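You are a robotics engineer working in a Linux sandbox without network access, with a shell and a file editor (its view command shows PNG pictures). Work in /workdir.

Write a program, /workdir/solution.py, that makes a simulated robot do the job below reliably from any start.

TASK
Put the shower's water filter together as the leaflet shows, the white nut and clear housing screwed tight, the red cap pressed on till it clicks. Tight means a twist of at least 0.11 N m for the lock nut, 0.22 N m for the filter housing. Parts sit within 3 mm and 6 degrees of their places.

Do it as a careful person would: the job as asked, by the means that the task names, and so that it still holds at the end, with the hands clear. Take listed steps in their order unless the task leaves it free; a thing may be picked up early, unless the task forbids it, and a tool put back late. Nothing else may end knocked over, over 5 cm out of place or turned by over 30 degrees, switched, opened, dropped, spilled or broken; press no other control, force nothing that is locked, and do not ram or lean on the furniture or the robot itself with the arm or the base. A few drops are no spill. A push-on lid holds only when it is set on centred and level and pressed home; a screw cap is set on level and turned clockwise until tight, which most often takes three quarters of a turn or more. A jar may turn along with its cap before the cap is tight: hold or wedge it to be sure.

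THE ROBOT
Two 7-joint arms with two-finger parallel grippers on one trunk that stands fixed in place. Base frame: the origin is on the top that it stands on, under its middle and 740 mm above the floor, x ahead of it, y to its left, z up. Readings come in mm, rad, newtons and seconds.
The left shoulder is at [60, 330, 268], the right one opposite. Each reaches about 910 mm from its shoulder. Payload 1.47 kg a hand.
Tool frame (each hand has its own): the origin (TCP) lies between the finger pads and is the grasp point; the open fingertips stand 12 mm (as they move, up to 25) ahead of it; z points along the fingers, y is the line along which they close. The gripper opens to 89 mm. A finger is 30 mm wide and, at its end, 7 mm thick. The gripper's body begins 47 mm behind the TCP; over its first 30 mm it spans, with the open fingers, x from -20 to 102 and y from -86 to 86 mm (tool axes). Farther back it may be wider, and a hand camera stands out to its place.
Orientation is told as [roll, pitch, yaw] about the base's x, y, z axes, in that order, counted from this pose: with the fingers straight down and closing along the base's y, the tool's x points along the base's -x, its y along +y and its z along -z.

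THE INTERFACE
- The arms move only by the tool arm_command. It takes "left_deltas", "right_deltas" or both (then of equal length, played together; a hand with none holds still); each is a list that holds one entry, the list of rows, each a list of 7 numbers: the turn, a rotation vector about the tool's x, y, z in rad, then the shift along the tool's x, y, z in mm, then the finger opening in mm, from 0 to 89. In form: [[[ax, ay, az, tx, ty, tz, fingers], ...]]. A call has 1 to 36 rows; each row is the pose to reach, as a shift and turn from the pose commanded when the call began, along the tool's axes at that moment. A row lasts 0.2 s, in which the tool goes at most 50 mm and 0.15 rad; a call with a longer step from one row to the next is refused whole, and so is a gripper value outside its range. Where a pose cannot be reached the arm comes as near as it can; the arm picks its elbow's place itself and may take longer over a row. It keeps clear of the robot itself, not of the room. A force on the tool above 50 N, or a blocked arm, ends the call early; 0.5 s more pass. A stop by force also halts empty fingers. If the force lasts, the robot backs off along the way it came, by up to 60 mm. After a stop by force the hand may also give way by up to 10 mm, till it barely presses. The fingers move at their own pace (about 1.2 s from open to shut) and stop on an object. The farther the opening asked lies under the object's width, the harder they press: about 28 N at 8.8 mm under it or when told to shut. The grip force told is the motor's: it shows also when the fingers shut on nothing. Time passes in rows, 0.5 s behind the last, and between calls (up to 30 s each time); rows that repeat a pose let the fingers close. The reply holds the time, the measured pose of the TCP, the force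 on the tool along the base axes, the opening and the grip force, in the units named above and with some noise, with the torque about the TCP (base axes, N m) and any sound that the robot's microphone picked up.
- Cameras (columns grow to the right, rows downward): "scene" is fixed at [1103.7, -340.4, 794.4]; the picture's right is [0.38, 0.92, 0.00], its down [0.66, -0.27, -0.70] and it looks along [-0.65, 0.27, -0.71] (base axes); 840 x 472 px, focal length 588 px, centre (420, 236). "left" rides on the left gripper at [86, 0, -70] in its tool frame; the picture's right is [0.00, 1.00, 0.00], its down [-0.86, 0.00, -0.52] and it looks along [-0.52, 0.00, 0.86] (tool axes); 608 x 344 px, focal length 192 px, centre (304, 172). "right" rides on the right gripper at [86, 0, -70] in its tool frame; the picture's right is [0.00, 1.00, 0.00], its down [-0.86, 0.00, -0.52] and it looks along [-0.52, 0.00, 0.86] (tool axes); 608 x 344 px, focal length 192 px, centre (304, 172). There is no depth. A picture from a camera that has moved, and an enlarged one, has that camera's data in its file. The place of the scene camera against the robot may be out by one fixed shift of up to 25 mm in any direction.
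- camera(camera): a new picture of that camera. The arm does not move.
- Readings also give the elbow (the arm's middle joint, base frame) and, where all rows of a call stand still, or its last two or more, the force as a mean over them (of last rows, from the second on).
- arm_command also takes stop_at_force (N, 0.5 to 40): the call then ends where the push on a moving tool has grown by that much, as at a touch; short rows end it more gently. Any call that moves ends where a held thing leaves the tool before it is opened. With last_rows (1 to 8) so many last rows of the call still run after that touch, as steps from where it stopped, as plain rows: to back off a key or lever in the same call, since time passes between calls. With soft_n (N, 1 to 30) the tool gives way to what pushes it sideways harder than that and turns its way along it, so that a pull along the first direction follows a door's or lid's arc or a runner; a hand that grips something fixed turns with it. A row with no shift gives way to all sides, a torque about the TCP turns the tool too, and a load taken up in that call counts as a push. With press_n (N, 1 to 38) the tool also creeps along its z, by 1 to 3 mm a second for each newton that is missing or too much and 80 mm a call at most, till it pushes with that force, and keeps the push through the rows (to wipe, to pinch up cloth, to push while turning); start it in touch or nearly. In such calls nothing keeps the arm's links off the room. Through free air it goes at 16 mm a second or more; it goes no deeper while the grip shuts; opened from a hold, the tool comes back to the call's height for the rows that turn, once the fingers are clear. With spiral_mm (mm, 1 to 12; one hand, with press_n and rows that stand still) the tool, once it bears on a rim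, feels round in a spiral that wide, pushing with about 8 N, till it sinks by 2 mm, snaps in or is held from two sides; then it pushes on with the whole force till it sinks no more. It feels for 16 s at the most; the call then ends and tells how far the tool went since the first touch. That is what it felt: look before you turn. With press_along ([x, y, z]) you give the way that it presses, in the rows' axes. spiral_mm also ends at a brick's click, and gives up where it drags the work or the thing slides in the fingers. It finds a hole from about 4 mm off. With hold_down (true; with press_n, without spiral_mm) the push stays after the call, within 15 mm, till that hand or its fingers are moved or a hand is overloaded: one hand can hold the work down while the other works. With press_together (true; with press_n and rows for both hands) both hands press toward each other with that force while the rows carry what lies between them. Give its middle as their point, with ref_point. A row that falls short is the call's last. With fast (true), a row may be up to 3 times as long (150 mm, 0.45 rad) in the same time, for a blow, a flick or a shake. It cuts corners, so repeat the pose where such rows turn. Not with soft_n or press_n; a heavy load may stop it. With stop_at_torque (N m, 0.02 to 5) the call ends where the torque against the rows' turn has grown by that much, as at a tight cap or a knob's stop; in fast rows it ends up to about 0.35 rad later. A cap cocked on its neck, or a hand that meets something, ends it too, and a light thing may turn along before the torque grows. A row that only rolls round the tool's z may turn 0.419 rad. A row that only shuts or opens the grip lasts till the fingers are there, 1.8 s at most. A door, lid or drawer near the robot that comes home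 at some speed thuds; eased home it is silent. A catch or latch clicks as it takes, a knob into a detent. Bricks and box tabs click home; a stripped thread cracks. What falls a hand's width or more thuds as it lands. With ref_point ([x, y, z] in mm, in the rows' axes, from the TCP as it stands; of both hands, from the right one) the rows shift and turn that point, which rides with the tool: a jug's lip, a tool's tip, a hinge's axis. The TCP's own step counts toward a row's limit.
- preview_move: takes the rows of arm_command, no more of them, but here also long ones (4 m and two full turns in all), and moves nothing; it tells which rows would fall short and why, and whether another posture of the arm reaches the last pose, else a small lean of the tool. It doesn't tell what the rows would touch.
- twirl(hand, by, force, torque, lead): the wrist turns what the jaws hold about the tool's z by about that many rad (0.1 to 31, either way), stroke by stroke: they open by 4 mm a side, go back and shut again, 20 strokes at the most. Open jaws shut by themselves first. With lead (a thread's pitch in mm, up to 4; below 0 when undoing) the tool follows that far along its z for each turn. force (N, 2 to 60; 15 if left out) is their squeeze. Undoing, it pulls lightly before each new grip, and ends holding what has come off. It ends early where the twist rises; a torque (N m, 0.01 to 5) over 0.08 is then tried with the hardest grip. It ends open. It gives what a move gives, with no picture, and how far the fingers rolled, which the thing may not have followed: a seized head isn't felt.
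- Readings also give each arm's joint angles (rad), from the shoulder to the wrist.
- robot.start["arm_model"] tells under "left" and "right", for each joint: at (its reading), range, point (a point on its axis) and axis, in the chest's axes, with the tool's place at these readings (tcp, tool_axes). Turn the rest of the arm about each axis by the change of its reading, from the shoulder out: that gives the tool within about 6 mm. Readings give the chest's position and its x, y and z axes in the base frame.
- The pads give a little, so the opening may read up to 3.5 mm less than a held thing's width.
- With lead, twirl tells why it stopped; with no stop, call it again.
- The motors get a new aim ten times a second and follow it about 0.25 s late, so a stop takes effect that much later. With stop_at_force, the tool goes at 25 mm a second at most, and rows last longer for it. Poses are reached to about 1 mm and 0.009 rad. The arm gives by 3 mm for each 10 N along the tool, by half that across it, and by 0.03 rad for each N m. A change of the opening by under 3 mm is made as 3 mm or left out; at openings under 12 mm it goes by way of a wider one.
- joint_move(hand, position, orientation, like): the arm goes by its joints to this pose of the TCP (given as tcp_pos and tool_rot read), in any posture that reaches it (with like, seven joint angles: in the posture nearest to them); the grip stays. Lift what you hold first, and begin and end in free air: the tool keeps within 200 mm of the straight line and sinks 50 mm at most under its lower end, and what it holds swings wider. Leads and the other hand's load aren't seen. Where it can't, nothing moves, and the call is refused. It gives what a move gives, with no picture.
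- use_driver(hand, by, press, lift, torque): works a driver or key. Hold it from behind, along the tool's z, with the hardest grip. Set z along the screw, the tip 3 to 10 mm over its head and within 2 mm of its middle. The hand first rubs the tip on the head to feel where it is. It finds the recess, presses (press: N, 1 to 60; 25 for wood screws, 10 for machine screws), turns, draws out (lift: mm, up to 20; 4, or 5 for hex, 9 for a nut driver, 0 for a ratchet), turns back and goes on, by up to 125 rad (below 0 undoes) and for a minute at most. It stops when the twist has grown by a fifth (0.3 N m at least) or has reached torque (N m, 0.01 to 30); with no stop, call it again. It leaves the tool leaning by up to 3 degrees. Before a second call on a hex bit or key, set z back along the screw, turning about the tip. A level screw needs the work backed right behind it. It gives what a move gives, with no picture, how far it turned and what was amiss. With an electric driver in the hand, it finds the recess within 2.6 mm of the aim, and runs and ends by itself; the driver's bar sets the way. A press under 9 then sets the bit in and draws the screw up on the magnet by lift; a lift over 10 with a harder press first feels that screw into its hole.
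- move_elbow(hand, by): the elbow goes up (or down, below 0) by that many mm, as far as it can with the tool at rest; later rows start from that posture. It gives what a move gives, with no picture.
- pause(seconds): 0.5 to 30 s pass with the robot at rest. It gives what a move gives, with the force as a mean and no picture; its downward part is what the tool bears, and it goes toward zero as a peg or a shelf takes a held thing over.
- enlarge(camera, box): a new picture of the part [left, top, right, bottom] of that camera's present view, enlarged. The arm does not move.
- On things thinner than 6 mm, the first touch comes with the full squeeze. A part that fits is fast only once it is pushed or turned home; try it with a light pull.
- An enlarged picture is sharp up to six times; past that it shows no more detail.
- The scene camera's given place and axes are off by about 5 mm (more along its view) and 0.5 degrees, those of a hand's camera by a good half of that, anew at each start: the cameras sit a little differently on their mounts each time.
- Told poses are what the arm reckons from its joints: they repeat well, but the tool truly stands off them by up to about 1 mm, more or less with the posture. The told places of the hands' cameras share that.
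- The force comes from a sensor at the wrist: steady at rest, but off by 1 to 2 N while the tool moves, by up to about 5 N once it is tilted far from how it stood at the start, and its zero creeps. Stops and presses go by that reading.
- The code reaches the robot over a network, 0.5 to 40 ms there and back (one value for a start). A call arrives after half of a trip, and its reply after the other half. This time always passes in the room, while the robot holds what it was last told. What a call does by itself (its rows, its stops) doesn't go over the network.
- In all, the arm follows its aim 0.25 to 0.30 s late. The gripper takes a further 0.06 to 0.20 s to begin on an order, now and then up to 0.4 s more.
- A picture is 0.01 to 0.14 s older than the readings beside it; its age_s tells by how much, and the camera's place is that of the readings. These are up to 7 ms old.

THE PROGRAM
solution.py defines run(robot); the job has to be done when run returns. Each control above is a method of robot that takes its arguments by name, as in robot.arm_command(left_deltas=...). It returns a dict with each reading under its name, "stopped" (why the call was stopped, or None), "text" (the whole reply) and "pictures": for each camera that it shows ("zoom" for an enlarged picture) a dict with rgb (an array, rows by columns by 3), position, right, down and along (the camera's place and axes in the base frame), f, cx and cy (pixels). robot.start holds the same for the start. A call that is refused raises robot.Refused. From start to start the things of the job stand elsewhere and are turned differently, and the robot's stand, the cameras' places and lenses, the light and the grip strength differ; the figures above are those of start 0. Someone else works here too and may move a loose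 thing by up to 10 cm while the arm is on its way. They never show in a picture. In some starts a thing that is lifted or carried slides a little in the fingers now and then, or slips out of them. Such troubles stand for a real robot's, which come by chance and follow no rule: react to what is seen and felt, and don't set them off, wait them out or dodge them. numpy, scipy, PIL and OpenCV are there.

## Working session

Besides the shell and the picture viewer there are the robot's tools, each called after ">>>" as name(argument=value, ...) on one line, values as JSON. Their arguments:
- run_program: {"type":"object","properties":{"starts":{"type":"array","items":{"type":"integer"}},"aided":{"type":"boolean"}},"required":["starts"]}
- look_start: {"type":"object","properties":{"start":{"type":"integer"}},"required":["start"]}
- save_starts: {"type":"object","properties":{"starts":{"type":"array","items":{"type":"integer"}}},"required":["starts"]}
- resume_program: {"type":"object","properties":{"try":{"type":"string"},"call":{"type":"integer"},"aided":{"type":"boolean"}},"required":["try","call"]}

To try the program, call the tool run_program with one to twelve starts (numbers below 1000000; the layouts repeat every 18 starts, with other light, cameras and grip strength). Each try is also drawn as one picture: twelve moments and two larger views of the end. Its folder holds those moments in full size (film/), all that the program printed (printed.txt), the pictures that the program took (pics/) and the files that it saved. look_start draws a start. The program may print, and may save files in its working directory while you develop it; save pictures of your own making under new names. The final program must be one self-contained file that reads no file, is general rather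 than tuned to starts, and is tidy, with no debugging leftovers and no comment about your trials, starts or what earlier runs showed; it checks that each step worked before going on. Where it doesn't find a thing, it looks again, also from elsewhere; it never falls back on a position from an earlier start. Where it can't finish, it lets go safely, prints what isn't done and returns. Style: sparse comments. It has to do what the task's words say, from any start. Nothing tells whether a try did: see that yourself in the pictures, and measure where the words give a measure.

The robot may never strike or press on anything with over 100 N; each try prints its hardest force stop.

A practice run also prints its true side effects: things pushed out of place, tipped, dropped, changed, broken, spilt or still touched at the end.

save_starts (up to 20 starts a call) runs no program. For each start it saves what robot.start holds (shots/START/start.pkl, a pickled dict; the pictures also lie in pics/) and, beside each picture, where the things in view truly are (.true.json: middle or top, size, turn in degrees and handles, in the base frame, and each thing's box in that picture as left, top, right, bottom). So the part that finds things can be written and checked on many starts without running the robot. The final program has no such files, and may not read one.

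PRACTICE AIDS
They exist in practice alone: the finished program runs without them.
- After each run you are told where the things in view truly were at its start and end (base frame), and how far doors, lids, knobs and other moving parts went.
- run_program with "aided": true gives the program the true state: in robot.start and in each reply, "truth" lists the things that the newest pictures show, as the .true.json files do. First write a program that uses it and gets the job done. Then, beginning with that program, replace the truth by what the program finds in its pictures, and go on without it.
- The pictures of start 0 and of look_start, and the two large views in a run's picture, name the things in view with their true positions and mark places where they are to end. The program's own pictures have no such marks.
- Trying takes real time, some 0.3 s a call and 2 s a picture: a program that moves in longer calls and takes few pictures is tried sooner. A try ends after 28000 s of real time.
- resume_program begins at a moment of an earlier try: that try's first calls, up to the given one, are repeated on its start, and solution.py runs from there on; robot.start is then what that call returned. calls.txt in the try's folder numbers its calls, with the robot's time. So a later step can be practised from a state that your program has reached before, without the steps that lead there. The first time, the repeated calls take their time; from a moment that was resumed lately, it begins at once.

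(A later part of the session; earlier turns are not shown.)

```bash
cd /workdir; ls runs/054_start136/pics | head -60; for f in runs/*/printed.txt; do grep -l "slipped out" $f; done | wc -l; ls -d runs/* | wc -l
```

```text
000_left.json
000_left.png
000_right.json
000_right.png
000_scene.json
000_scene.png
002_scene.json
002_scene.png
003_zoom.json
003_zoom.png
004_zoom.json
004_zoom.png
006_zoom.json
006_zoom.png
010_zoom.json
010_zoom.png
016_zoom.json
016_zoom.png
019_zoom.json
019_zoom.png
021_zoom.json
021_zoom.png
024_zoom.json
024_zoom.png
026_zoom.json
026_zoom.png
030_zoom.json
030_zoom.png
035_zoom.json
035_zoom.png
043_zoom.json
043_zoom.png
044_zoom.json
044_zoom.png
053_zoom.json
053_zoom.png
059_zoom.json
059_zoom.png
062_zoom.json
062_zoom.png
068_zoom.json
068_zoom.png
078_zoom.json
078_zoom.png
082_scene.json
082_scene.png
083_zoom.json
083_zoom.png
084_zoom.json
084_zoom.png
085_zoom.json
085_zoom.png
089_zoom.json
089_zoom.png
093_zoom.json
093_zoom.png
097_zoom.json
097_zoom.png
101_zoom.json
101_zoom.png
22
173
```

>>> run_program(starts=[143,144,145,146,147,148,149,150,151,152,153,154])

```text
start 143: the program ran to its end; ended at 569 s after 363 calls; force stops 0; side effects: none; picture: runs/055_start143/film.png
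truly, at the start (base frame, mm): water filter base middle [533.0, -20.0, 69.0], turned 98.0 degrees; sealing ring middle [566.0, 210.0, 14.0], turned 180.0 degrees; steel strainer middle [473.0, -123.0, 9.0], turned -179.0 degrees; gold cartridge middle [509.0, -263.0, 14.0], turned 54.0 degrees; orange cartridge middle [474.0, -198.0, 14.0], turned -179.0 degrees; black cartridge middle [553.0, -122.0, 14.0], turned -179.0 degrees; sediment pad middle [638.0, -331.0, 5.0], turned 152.0 degrees; lock nut middle [485.0, 185.0, 12.0], turned 180.0 degrees; filter housing middle [510.0, 322.0, 73.0], turned 180.0 degrees; dust cap middle [485.0, 248.0, 12.0], turned 180.0 degrees; filter leaflet middle [249.0, 165.0, 133.0], turned 95.0 degrees; filter housing tray middle [530.0, 260.0, 7.0], turned 90.0 degrees; small red t-shirt middle [204.0, -154.0, 11.0], its own corners (two of the hem, then the upper outer ends) [[95.0, -181.0, 12.0], [95.0, -107.0, 8.0], [174.0, -88.0, 9.0], [176.0, -219.0, 11.0]], the middle of its top edge [92.0, -159.0, 8.0], 27% lying open; filter layer tray middle [514.0, -198.0, 7.0], turned 91.0 degrees
truly, at the end (base frame, mm): water filter base middle [534.0, -21.0, 69.0], turned -9.0 degrees; sealing ring middle [535.0, -21.0, 27.0], turned 82.0 degrees; steel strainer middle [534.0, -21.0, 47.0], turned 71.0 degrees; gold cartridge middle [534.0, -21.0, 62.0], turned -51.0 degrees; orange cartridge middle [534.0, -21.0, 82.0], turned 66.0 degrees; black cartridge middle [534.0, -20.0, 102.0], turned 70.0 degrees; sediment pad middle [534.0, -20.0, 117.0], turned 45.0 degrees; lock nut middle [534.0, -21.0, 130.0], turned 111.0 degrees; filter housing middle [534.0, -21.0, 99.0], turned -142.0 degrees; dust cap middle [534.0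, -21.0, 163.0], turned 179.0 degrees
The lock nut took a twist of 0.21 N m.
The filter housing took a twist of 0.42 N m.
The filter is put together.

start 144: the program ran to its end; ended at 542 s after 356 calls; force stops 0; side effects: none; picture: runs/055_start144/film.png
truly, at the start (base frame, mm): water filter base middle [444.0, -150.0, 69.0], turned -3.0 degrees; sealing ring middle [666.0, -217.0, 14.0], turned 93.0 degrees; steel strainer middle [325.0, -140.0, 9.0], turned 90.0 degrees; gold cartridge middle [248.0, -214.0, 14.0], turned -149.0 degrees; orange cartridge middle [250.0, -140.0, 14.0], turned 90.0 degrees; black cartridge middle [325.0, -220.0, 14.0], turned 90.0 degrees; sediment pad middle [164.0, -167.0, 9.0], turned -54.0 degrees; lock nut middle [637.0, -138.0, 12.0], turned 93.0 degrees; filter housing middle [775.0, -155.0, 73.0], turned 93.0 degrees; dust cap middle [700.0, -134.0, 12.0], turned 93.0 degrees; filter leaflet middle [680.0, 141.0, 133.0], turned 12.0 degrees; small red t-shirt middle [296.0, 146.0, 11.0], its own corners (two of the hem, then the upper outer ends) [[269.0, 255.0, 12.0], [343.0, 255.0, 8.0], [362.0, 176.0, 9.0], [231.0, 174.0, 11.0]], the middle of its top edge [291.0, 258.0, 8.0], 27% lying open; filter housing tray middle [714.0, -179.0, 7.0], turned 3.0 degrees; filter layer tray middle [250.0, -180.0, 7.0], turned 0.0 degrees
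truly, at the end (base frame, mm): water filter base middle [449.0, -154.0, 69.0], turned 153.0 degrees; sealing ring middle [450.0, -155.0, 27.0], turned -96.0 degrees; steel strainer middle [448.0, -154.0, 47.0], turned -106.0 degrees; gold cartridge middle [449.0, -155.0, 62.0], turned 9.0 degrees; orange cartridge middle [449.0, -155.0, 82.0], turned -121.0 degrees; black cartridge middle [449.0, -155.0, 102.0], turned -118.0 degrees; sediment pad middle [448.0, -154.0, 117.0], turned 85.0 degrees; lock nut middle [449.0, -154.0, 130.0], turned -125.0 degrees; filter housing middle [449.0, -154.0, 99.0], turned 162.0 degrees; dust cap middle [449.0, -154.0, 163.0], turned 91.0 degrees
Trying again: the sealing ring slipped out of the fingers.
The lock nut took a twist of 0.23 N m.
The filter housing took a twist of 0.34 N m.
The filter is put together.

start 145: the program ran to its end; ended at 511 s after 344 calls; force stops 0; side effects: none; picture: runs/055_start145/film.png
truly, at the start (base frame, mm): water filter base middle [484.0, -107.0, 69.0], turned -71.0 degrees; sealing ring middle [636.0, -204.0, 14.0], turned 83.0 degrees; steel strainer middle [325.0, -140.0, 9.0], turned 90.0 degrees; gold cartridge middle [193.0, -237.0, 14.0], turned 101.0 degrees; orange cartridge middle [250.0, -140.0, 14.0], turned 90.0 degrees; black cartridge middle [325.0, -220.0, 14.0], turned 90.0 degrees; sediment pad middle [108.0, -216.0, 5.0], turned 89.0 degrees; lock nut middle [621.0, -121.0, 12.0], turned 83.0 degrees; filter housing middle [754.0, -162.0, 73.0], turned 83.0 degrees; dust cap middle [683.0, -128.0, 12.0], turned 83.0 degrees; filter leaflet middle [737.0, 139.0, 133.0], turned -9.0 degrees; filter layer tray middle [250.0, -180.0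, 7.0], turned 0.0 degrees; small red t-shirt middle [296.0, 146.0, 11.0], its own corners (two of the hem, then the upper outer ends) [[269.0, 255.0, 12.0], [343.0, 255.0, 8.0], [362.0, 176.0, 9.0], [231.0, 174.0, 11.0]], the middle of its top edge [291.0, 258.0, 8.0], 27% lying open
truly, at the end (base frame, mm): water filter base middle [485.0, -109.0, 69.0], turned 83.0 degrees; sealing ring middle [485.0, -110.0, 27.0], turned -112.0 degrees; steel strainer middle [484.0, -108.0, 47.0], turned -120.0 degrees; gold cartridge middle [485.0, -109.0, 62.0], turned -57.0 degrees; orange cartridge middle [485.0, -108.0, 82.0], turned -130.0 degrees; black cartridge middle [485.0, -108.0, 102.0], turned -120.0 degrees; sediment pad middle [485.0, -108.0, 117.0], turned 175.0 degrees; lock nut middle [485.0, -109.0, 130.0], turned -133.0 degrees; filter housing middle [485.0, -109.0, 99.0], turned 154.0 degrees; dust cap middle [485.0, -109.0, 163.0], turned 70.0 degrees
The lock nut took a twist of 0.23 N m.
The filter housing took a twist of 0.33 N m.
The filter is put together.

start 146: the program ran to its end; ended at 647 s after 416 calls; force stops 0; side effects: none; picture: runs/055_start146/film.png
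truly, at the start (base frame, mm): water filter base middle [460.0, -3.0, 69.0], turned -50.0 degrees; sealing ring middle [551.0, 208.0, 14.0], turned 176.0 degrees; steel strainer middle [490.0, -125.0, 9.0], turned 180.0 degrees; gold cartridge middle [570.0, -216.0, 14.0], turned -9.0 degrees; orange cartridge middle [490.0, -200.0, 14.0], turned 180.0 degrees; black cartridge middle [570.0, -125.0, 14.0], turned 180.0 degrees; sediment pad middle [636.0, -292.0, 5.0], turned 132.0 degrees; lock nut middle [469.0, 189.0, 12.0], turned 176.0 degrees; filter housing middle [503.0, 324.0, 73.0], turned 176.0 degrees; dust cap middle [473.0, 252.0, 12.0], turned 176.0 degrees; filter leaflet middle [246.0, 164.0, 133.0], turned 92.0 degrees; small red t-shirt middle [204.0, -154.0, 11.0], its own corners (two of the hem, then the upper outer ends) [[95.0, -181.0, 12.0], [95.0, -107.0, 8.0], [174.0, -88.0, 9.0], [176.0, -219.0, 11.0]], the middle of its top edge [92.0, -159.0, 8.0], 27% lying open; filter layer tray middle [530.0, -200.0, 7.0], turned 90.0 degrees; filter housing tray middle [519.0, 260.0, 7.0], turned 86.0 degrees
truly, at the end (base frame, mm): water filter base middle [467.0, -2.0, 69.0], turned -177.0 degrees; sealing ring middle [468.0, -2.0, 27.0], turned 89.0 degrees; steel strainer middle [467.0, -2.0, 47.0], turned 55.0 degrees; gold cartridge middle [467.0, -2.0, 62.0], turned -139.0 degrees; orange cartridge middle [467.0, -1.0, 82.0], turned 77.0 degrees; black cartridge middle [466.0, -2.0, 102.0], turned 64.0 degrees; sediment pad middle [467.0, -1.0, 117.0], turned 46.0 degrees; lock nut middle [467.0, -2.0, 130.0], turned 31.0 degrees; filter housing middle [467.0, -2.0, 99.0], turned -145.0 degrees; dust cap middle [467.0, -2.0, 163.0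], turned 160.0 degrees
Trying again: the sealing ring slipped out of the fingers.
Trying again: the orange cartridge slipped out of the fingers.
The lock nut took a twist of 0.21 N m.
Trying again: the filter housing slipped out of the fingers.
The filter housing took a twist of 0.38 N m.
The filter is put together.

start 147: the program ran to its end; ended at 520 s after 341 calls; force stops 0; side effects: none; picture: runs/055_start147/film.png
truly, at the start (base frame, mm): water filter base middle [460.0, -146.0, 69.0], turned 72.0 degrees; sealing ring middle [660.0, -216.0, 14.0], turned 90.0 degrees; steel strainer middle [325.0, -140.0, 9.0], turned 90.0 degrees; gold cartridge middle [199.0, -300.0, 10.0], turned -11.0 degrees; orange cartridge middle [250.0, -140.0, 14.0], turned 90.0 degrees; black cartridge middle [325.0, -220.0, 14.0], turned 90.0 degrees; sediment pad middle [118.0, -75.0, 5.0], turned 72.0 degrees; lock nut middle [635.0, -135.0, 12.0], turned 90.0 degrees; filter housing middle [772.0, -160.0, 73.0], turned 90.0 degrees; dust cap middle [698.0, -135.0, 12.0], turned 90.0 degrees; small red t-shirt middle [296.0, 146.0, 11.0], its own corners (two of the hem, then the upper outer ends) [[269.0, 255.0, 12.0], [343.0, 255.0, 8.0], [362.0, 176.0, 9.0], [231.0, 174.0, 11.0]], the middle of its top edge [291.0, 258.0, 8.0], 27% lying open; filter leaflet middle [650.0, 124.0, 133.0], turned 12.0 degrees
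truly, at the end (base frame, mm): water filter base middle [469.0, -145.0, 69.0], turned 51.0 degrees; sealing ring middle [470.0, -146.0, 27.0], turned 66.0 degrees; steel strainer middle [469.0, -146.0, 47.0], turned 65.0 degrees; gold cartridge middle [469.0, -146.0, 62.0], turned -45.0 degrees; orange cartridge middle [469.0, -146.0, 82.0], turned 60.0 degrees; black cartridge middle [469.0, -146.0, 102.0], turned 58.0 degrees; sediment pad middle [469.0, -146.0, 117.0], turned 18.0 degrees; lock nut middle [469.0, -145.0, 130.0], turned 55.0 degrees; filter housing middle [469.0, -145.0, 99.0], turned 168.0 degrees; dust cap middle [469.0, -145.0, 163.0], turned 87.0 degrees
The lock nut took a twist of 0.20 N m.
The filter housing took a twist of 0.35 N m.
The filter is put together.

start 148: the program ran to its end; ended at 506 s after 341 calls; force stops 0; side effects: none; picture: runs/055_start148/film.png
truly, at the start (base frame, mm): water filter base middle [462.0, -177.0, 69.0], turned -150.0 degrees; sealing ring middle [660.0, -216.0, 14.0], turned 90.0 degrees; steel strainer middle [339.0, -188.0, 9.0], turned 81.0 degrees; gold cartridge middle [180.0, -72.0, 10.0], turned -96.0 degrees; orange cartridge middle [265.0, -176.0, 14.0], turned 81.0 degrees; black cartridge middle [326.0, -267.0, 14.0], turned 81.0 degrees; sediment pad middle [191.0, -164.0, 9.0], turned 81.0 degrees; lock nut middle [635.0, -135.0, 12.0], turned 90.0 degrees; filter housing middle [772.0, -160.0, 73.0], turned 90.0 degrees; dust cap middle [698.0, -135.0, 12.0], turned 90.0 degrees; small red t-shirt middle [296.0, 146.0, 11.0], its own corners (two of the hem, then the upper outer ends) [[269.0, 255.0, 12.0], [343.0, 255.0, 8.0], [362.0, 176.0, 9.0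], [231.0, 174.0, 11.0]], the middle of its top edge [291.0, 258.0, 8.0], 27% lying open; filter layer tray middle [258.0, -216.0, 7.0], turned -9.0 degrees
truly, at the end (base frame, mm): water filter base middle [470.0, -170.0, 69.0], turned -28.0 degrees; sealing ring middle [470.0, -170.0, 27.0], turned -152.0 degrees; steel strainer middle [471.0, -170.0, 47.0], turned -160.0 degrees; gold cartridge middle [471.0, -170.0, 62.0], turned 28.0 degrees; orange cartridge middle [471.0, -170.0, 82.0], turned -160.0 degrees; black cartridge middle [471.0, -170.0, 102.0], turned -161.0 degrees; sediment pad middle [471.0, -170.0, 117.0], turned -167.0 degrees; lock nut middle [470.0, -170.0, 130.0], turned -162.0 degrees; filter housing middle [470.0, -170.0, 99.0], turned 129.0 degrees; dust cap middle [470.0, -170.0, 163.0], turned 88.0 degrees
The lock nut took a twist of 0.21 N m.
The filter housing took a twist of 0.38 N m.
The filter is put together.

start 149: the program ran to its end; ended at 541 s after 363 calls; force stops 0; side effects: none; picture: runs/055_start149/film.png
truly, at the start (base frame, mm): water filter base middle [440.0, -154.0, 69.0], turned -131.0 degrees; sealing ring middle [652.0, -204.0, 14.0], turned 93.0 degrees; steel strainer middle [325.0, -140.0, 9.0], turned 90.0 degrees; gold cartridge middle [165.0, -72.0, 10.0], turned 114.0 degrees; orange cartridge middle [250.0, -140.0, 14.0], turned 90.0 degrees; black cartridge middle [325.0, -220.0, 14.0], turned 90.0 degrees; sediment pad middle [175.0, -193.0, 9.0], turned -56.0 degrees; lock nut middle [624.0, -124.0, 12.0], turned 93.0 degrees; filter housing middle [762.0, -143.0, 73.0], turned 93.0 degrees; dust cap middle [687.0, -121.0, 12.0], turned 93.0 degrees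; small red t-shirt middle [296.0, 146.0, 11.0], its own corners (two of the hem, then the upper outer ends) [[269.0, 255.0, 12.0], [343.0, 255.0, 8.0], [362.0, 176.0, 9.0], [231.0, 174.0, 11.0]], the middle of its top edge [291.0, 258.0, 8.0], 27% lying open; filter leaflet middle [671.0, 128.0, 133.0], turned -16.0 degrees; filter layer tray middle [250.0, -180.0, 7.0], turned 0.0 degrees
truly, at the end (base frame, mm): water filter base middle [443.0, -159.0, 69.0], turned 23.0 degrees; sealing ring middle [444.0, -160.0, 27.0], turned -111.0 degrees; steel strainer middle [443.0, -159.0, 47.0], turned -106.0 degrees; gold cartridge middle [443.0, -159.0, 62.0], turned -33.0 degrees; orange cartridge middle [443.0, -159.0, 82.0], turned -56.0 degrees; black cartridge middle [443.0, -159.0, 102.0], turned -108.0 degrees; sediment pad middle [443.0, -159.0, 117.0], turned 93.0 degrees; lock nut middle [443.0, -159.0, 130.0], turned -128.0 degrees; filter housing middle [443.0, -159.0, 99.0], turned 177.0 degrees; dust cap middle [443.0, -159.0, 163.0], turned 96.0 degrees
The lock nut took a twist of 0.19 N m.
The filter housing took a twist of 0.31 N m.
The filter is put together.

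start 150: the program ran to its end; ended at 497 s after 336 calls; force stops 0; side effects: none; picture: runs/055_start150/film.png
truly, at the start (base frame, mm): water filter base middle [485.0, -145.0, 69.0], turned 95.0 degrees; sealing ring middle [651.0, -209.0, 14.0], turned 90.0 degrees; steel strainer middle [326.0, -138.0, 9.0], turned 91.0 degrees; gold cartridge middle [197.0, -210.0, 14.0], turned 81.0 degrees; orange cartridge middle [251.0, -139.0, 14.0], turned 91.0 degrees; black cartridge middle [327.0, -218.0, 14.0], turned 91.0 degrees; sediment pad middle [176.0, -140.0, 9.0], turned 91.0 degrees; lock nut middle [627.0, -127.0, 12.0], turned 90.0 degrees; filter housing middle [763.0, -153.0, 73.0], turned 90.0 degrees; dust cap middle [690.0, -128.0, 12.0], turned 90.0 degrees; small red t-shirt middle [296.0, 146.0, 11.0], its own corners (two of the hem, then the upper outer ends) [[269.0, 255.0, 12.0], [343.0, 255.0, 8.0], [362.0, 176.0, 9.0], [231.0, 174.0, 11.0]], the middle of its top edge [291.0, 258.0, 8.0], 27% lying open; filter layer tray middle [251.0, -179.0, 7.0], turned 1.0 degrees; filter leaflet middle [708.0, 145.0, 133.0], turned -6.0 degrees; filter housing tray middle [701.0, -173.0, 7.0], turned 0.0 degrees
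truly, at the end (base frame, mm): water filter base middle [489.0, -143.0, 69.0], turned -112.0 degrees; sealing ring middle [490.0, -143.0, 27.0], turned -126.0 degrees; steel strainer middle [488.0, -143.0, 47.0], turned -123.0 degrees; gold cartridge middle [488.0, -142.0, 62.0], turned -146.0 degrees; orange cartridge middle [488.0, -143.0, 82.0], turned -116.0 degrees; black cartridge middle [488.0, -143.0, 102.0], turned -122.0 degrees; sediment pad middle [489.0, -144.0, 117.0], turned -137.0 degrees; lock nut middle [489.0, -143.0, 130.0], turned -133.0 degrees; filter housing middle [489.0, -143.0, 99.0], turned 160.0 degrees; dust cap middle [489.0, -143.0, 163.0], turned 87.0 degrees
The lock nut took a twist of 0.24 N m.
The filter housing took a twist of 0.39 N m.
The filter is put together.

start 151: the program ran to its end; ended at 546 s after 355 calls; force stops 0; side effects: none; picture: runs/055_start151/film.png
truly, at the start (base frame, mm): water filter base middle [465.0, -114.0, 69.0], turned -41.0 degrees; sealing ring middle [650.0, -213.0, 14.0], turned 87.0 degrees; steel strainer middle [327.0, -166.0, 9.0], turned 89.0 degrees; gold cartridge middle [239.0, -264.0, 14.0], turned -119.0 degrees; orange cartridge middle [252.0, -165.0, 14.0], turned 89.0 degrees; black cartridge middle [326.0, -246.0, 14.0], turned 89.0 degrees; sediment pad middle [161.0, -183.0, 9.0], turned 123.0 degrees; lock nut middle [629.0, -131.0, 12.0], turned 87.0 degrees; filter housing middle [765.0, -161.0, 73.0], turned 87.0 degrees; dust cap middle [692.0, -133.0, 12.0], turned 87.0 degrees; small red t-shirt middle [296.0, 146.0, 11.0], its own corners (two of the hem, then the upper outer ends) [[269.0, 255.0, 12.0], [343.0, 255.0, 8.0],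 [362.0, 176.0, 9.0], [231.0, 174.0, 11.0]], the middle of its top edge [291.0, 258.0, 8.0], 27% lying open; filter layer tray middle [252.0, -205.0, 7.0], turned -1.0 degrees; filter leaflet middle [626.0, 80.0, 133.0], turned 1.0 degrees
truly, at the end (base frame, mm): water filter base middle [475.0, -106.0, 69.0], turned -115.0 degrees; sealing ring middle [475.0, -107.0, 27.0], turned 26.0 degrees; steel strainer middle [475.0, -106.0, 47.0], turned 12.0 degrees; gold cartridge middle [474.0, -106.0, 62.0], turned -69.0 degrees; orange cartridge middle [475.0, -106.0, 82.0], turned 17.0 degrees; black cartridge middle [475.0, -107.0, 102.0], turned 11.0 degrees; sediment pad middle [475.0, -107.0, 117.0], turned 36.0 degrees; lock nut middle [475.0, -106.0, 130.0], turned -9.0 degrees; filter housing middle [475.0, -106.0, 99.0], turned -51.0 degrees; dust cap middle [475.0, -106.0, 163.0], turned 75.0 degrees
The lock nut took a twist of 0.27 N m.
The filter housing took a twist of 0.38 N m.
The filter is put together.

start 152: the program ran to its end; ended at 500 s after 331 calls; force stops 0; side effects: none; picture: runs/055_start152/film.png
truly, at the start (base frame, mm): water filter base middle [484.0, -112.0, 69.0], turned 25.0 degrees; sealing ring middle [660.0, -216.0, 14.0], turned 90.0 degrees; steel strainer middle [325.0, -140.0, 9.0], turned 90.0 degrees; gold cartridge middle [149.0, -69.0, 10.0], turned -164.0 degrees; orange cartridge middle [250.0, -140.0, 14.0], turned 90.0 degrees; black cartridge middle [325.0, -220.0, 14.0], turned 90.0 degrees; sediment pad middle [242.0, -206.0, 9.0], turned -104.0 degrees; lock nut middle [635.0, -135.0, 12.0], turned 90.0 degrees; filter housing middle [772.0, -160.0, 73.0], turned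 90.0 degrees; dust cap middle [698.0, -135.0, 12.0], turned 90.0 degrees; filter leaflet middle [703.0, 127.0, 133.0], turned 16.0 degrees; small red t-shirt middle [296.0, 146.0, 11.0], its own corners (two of the hem, then the upper outer ends) [[269.0, 255.0, 12.0], [343.0, 255.0, 8.0], [362.0, 176.0, 9.0], [231.0, 174.0, 11.0]], the middle of its top edge [291.0, 258.0, 8.0], 27% lying open; filter layer tray middle [250.0, -180.0, 7.0], turned 0.0 degrees; filter housing tray middle [710.0, -180.0, 7.0], turned 0.0 degrees
truly, at the end (base frame, mm): water filter base middle [483.0, -114.0, 69.0], turned 173.0 degrees; sealing ring middle [483.0, -113.0, 27.0], turned -107.0 degrees; steel strainer middle [483.0, -114.0, 47.0], turned -129.0 degrees; gold cartridge middle [483.0, -113.0, 62.0], turned -30.0 degrees; orange cartridge middle [483.0, -113.0, 82.0], turned -126.0 degrees; black cartridge middle [483.0, -113.0, 102.0], turned -127.0 degrees; sediment pad middle [484.0, -113.0, 117.0], turned 29.0 degrees; lock nut middle [483.0, -114.0, 130.0], turned -146.0 degrees; filter housing middle [483.0, -114.0, 99.0], turned 153.0 degrees; dust cap middle [484.0, -114.0, 164.0], turned 77.0 degrees
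The lock nut took a twist of 0.19 N m.
The filter housing took a twist of 0.39 N m.
The filter is put together.

start 153: the program ran to its end; ended at 497 s after 329 calls; force stops 0; side effects: none; picture: runs/055_start153/film.png
truly, at the start (base frame, mm): water filter base middle [489.0, -164.0, 69.0], turned -176.0 degrees; sealing ring middle [652.0, -206.0, 14.0], turned 89.0 degrees; steel strainer middle [330.0, -160.0, 9.0], turned 86.0 degrees; gold cartridge middle [195.0, -236.0, 14.0], turned -7.0 degrees; orange cartridge middle [255.0, -154.0, 14.0], turned 86.0 degrees; black cartridge middle [324.0, -239.0, 14.0], turned 86.0 degrees; sediment pad middle [180.0, -149.0, 9.0], turned 86.0 degrees; lock nut middle [628.0, -125.0, 12.0], turned 89.0 degrees; filter housing middle [765.0, -152.0, 73.0], turned 89.0 degrees; dust cap middle [691.0, -126.0, 12.0], turned 89.0 degrees; filter leaflet middle [710.0, 125.0, 133.0], turned -5.0 degrees; small red t-shirt middle [296.0, 146.0, 11.0], its own corners (two of the hem, then the upper outer ends) [[269.0, 255.0, 12.0], [343.0, 255.0, 8.0], [362.0, 176.0, 9.0], [231.0, 174.0, 11.0]], the middle of its top edge [291.0, 258.0, 8.0], 27% lying open; filter housing tray middle [703.0, -171.0, 7.0], turned -1.0 degrees; filter layer tray middle [252.0, -194.0, 7.0], turned -4.0 degrees
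truly, at the end (base frame, mm): water filter base middle [488.0, -163.0, 69.0], turned -3.0 degrees; sealing ring middle [488.0, -163.0, 27.0], turned -102.0 degrees; steel strainer middle [488.0, -163.0, 47.0], turned -104.0 degrees; gold cartridge middle [488.0, -164.0, 62.0], turned 157.0 degrees; orange cartridge middle [488.0, -163.0, 82.0], turned -105.0 degrees; black cartridge middle [488.0, -163.0, 102.0], turned -105.0 degrees; sediment pad middle [488.0, -164.0, 117.0], turned -111.0 degrees; lock nut middle [488.0, -163.0, 130.0], turned -112.0 degrees; filter housing middle [488.0, -163.0, 99.0], turned 167.0 degrees; dust cap middle [488.0, -163.0, 163.0], turned 87.0 degrees
The lock nut took a twist of 0.22 N m.
The filter housing took a twist of 0.36 N m.
The filter is put together.

start 154: the program ran to its end; ended at 533 s after 351 calls; force stops 0; side effects: none; picture: runs/055_start154/film.png
truly, at the start (base frame, mm): water filter base middle [490.0, -181.0, 69.0], turned -45.0 degrees; sealing ring middle [656.0, -214.0, 14.0], turned 89.0 degrees; steel strainer middle [336.0, -175.0, 9.0], turned 77.0 degrees; gold cartridge middle [204.0, -247.0, 14.0], turned -15.0 degrees; orange cartridge middle [263.0, -157.0, 14.0], turned 77.0 degrees; black cartridge middle [318.0, -253.0, 14.0], turned 77.0 degrees; sediment pad middle [115.0, -105.0, 5.0], turned -86.0 degrees; lock nut middle [632.0, -133.0, 12.0], turned 89.0 degrees; filter housing middle [768.0, -159.0, 73.0], turned 89.0 degrees; dust cap middle [695.0, -133.0, 12.0], turned 89.0 degrees; filter leaflet middle [632.0, 80.0, 133.0], turned 3.0 degrees; small red t-shirt middle [296.0, 146.0, 11.0], its own corners (two of the hem, then the upper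 outer ends) [[269.0, 255.0, 12.0], [343.0, 255.0, 8.0], [362.0, 176.0, 9.0], [231.0, 174.0, 11.0]], the middle of its top edge [291.0, 258.0, 8.0], 27% lying open; filter layer tray middle [254.0, -196.0, 7.0], turned -13.0 degrees; filter housing tray middle [706.0, -179.0, 7.0], turned -1.0 degrees
truly, at the end (base frame, mm): water filter base middle [490.0, -175.0, 69.0], turned -165.0 degrees; sealing ring middle [490.0, -176.0, 27.0], turned -36.0 degrees; steel strainer middle [491.0, -176.0, 47.0], turned -52.0 degrees; gold cartridge middle [490.0, -175.0, 62.0], turned -13.0 degrees; orange cartridge middle [490.0, -176.0, 82.0], turned -47.0 degrees; black cartridge middle [490.0, -176.0, 102.0], turned -42.0 degrees; sediment pad middle [490.0, -176.0, 117.0], turned 97.0 degrees; lock nut middle [490.0, -175.0, 130.0], turned -44.0 degrees; filter housing middle [490.0, -175.0, 99.0], turned -124.0 degrees; dust cap middle [490.0, -175.0, 163.0], turned 87.0 degrees
The lock nut took a twist of 0.24 N m.
The filter housing took a twist of 0.35 N m.
The filter is put together.
```

View /workdir/runs/055_start146/film.png

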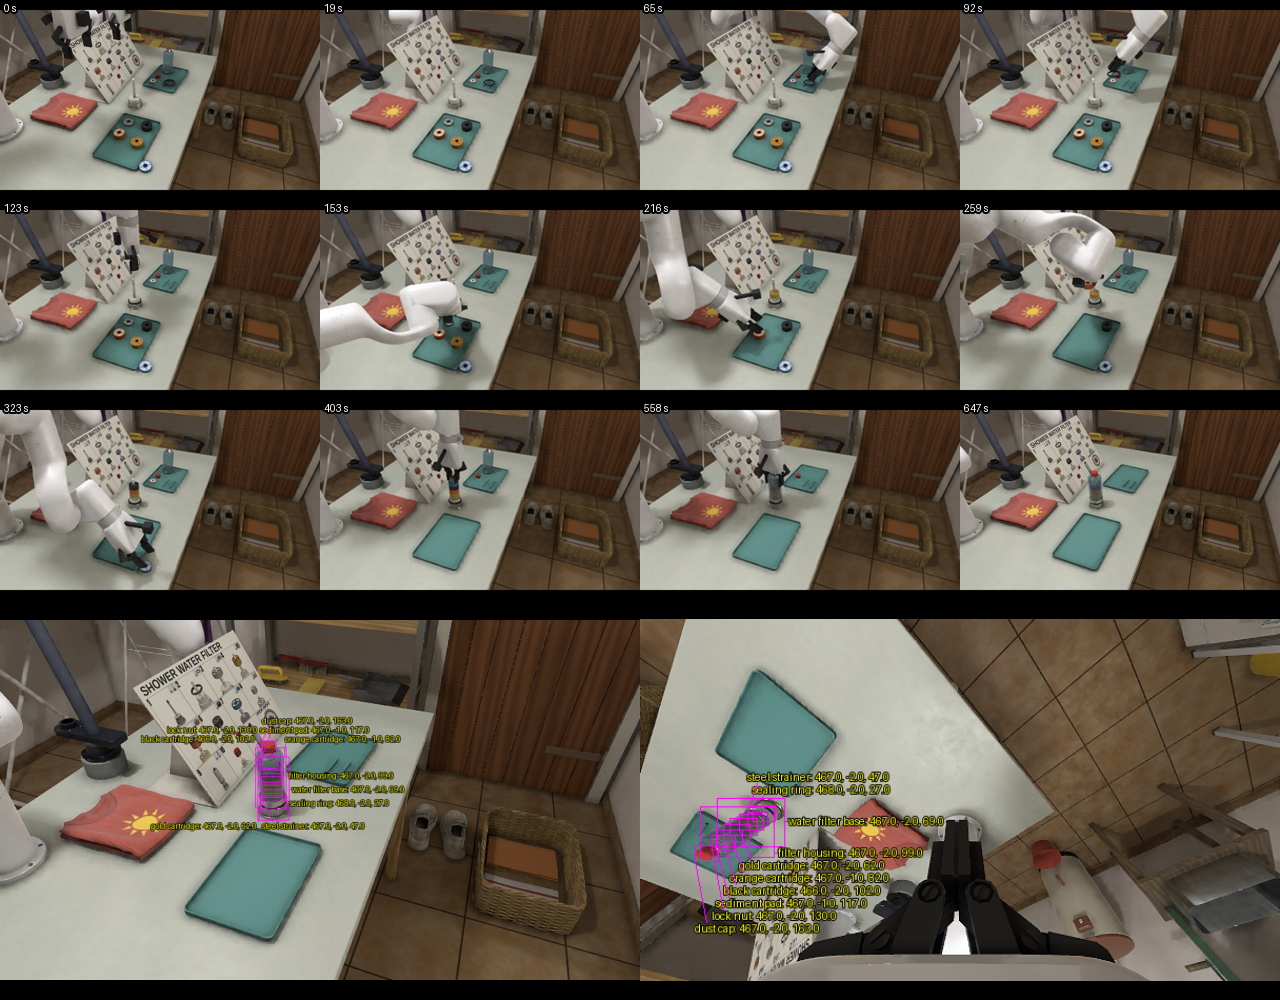

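```bash
cd /workdir; cmp solution.py runs/055_start154/solution.py && cmp solution.py runs/054_start131/solution.py && echo same file; grep -c "_DEV\|dev hook" solution.py; grep -H "Trying\|Stopped" runs/05[45]_start*/printed.txt | sed 's|runs/||;s|/printed.txt||' | cut -c1-130; grep -h "lock nut took" runs/05[45]_*/printed.txt | awk '{print $8}' | sort | sed -n '1p;$p'; grep -h "housing took" runs/05[45]_*/printed.txt | awk '{print $8}' | sort | sed -n '1p;$p'; grep -l "put together" runs/05[45]_*/printed.txt | wc -l
```

```text
same file
0
054_start136:Trying again: the steel strainer slipped out of the fingers.
054_start136:Stopped: the steel strainer is nowhere to be seen. Not done: steel strainer, gold cartridge, orange cartridge, black 
054_start137:Trying again: the gold cartridge is no longer under the hand.
054_start137:Trying again: the orange cartridge slipped out of the fingers.
054_start137:Trying again: the orange cartridge lay on its side.
054_start138:Trying again: the steel strainer slipped out of the fingers.
054_start138:Trying again: the black cartridge is no longer under the hand.
054_start139:Trying again: the sediment pad lay too near the rim of a tray and was slid clear.
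054_start139:Trying again: the lock nut would not go on.
054_start141:Trying again: the fingers did not close well on the orange cartridge.
054_start141:Trying again: the sediment pad lay too near the rim of a tray and was slid clear.
054_start142:Trying again: the gold cartridge is no longer under the hand.
055_start144:Trying again: the sealing ring slipped out of the fingers.
055_start146:Trying again: the sealing ring slipped out of the fingers.
055_start146:Trying again: the orange cartridge slipped out of the fingers.
055_start146:Trying again: the filter housing slipped out of the fingers.
0.17
0.28
0.31
0.42
23
```

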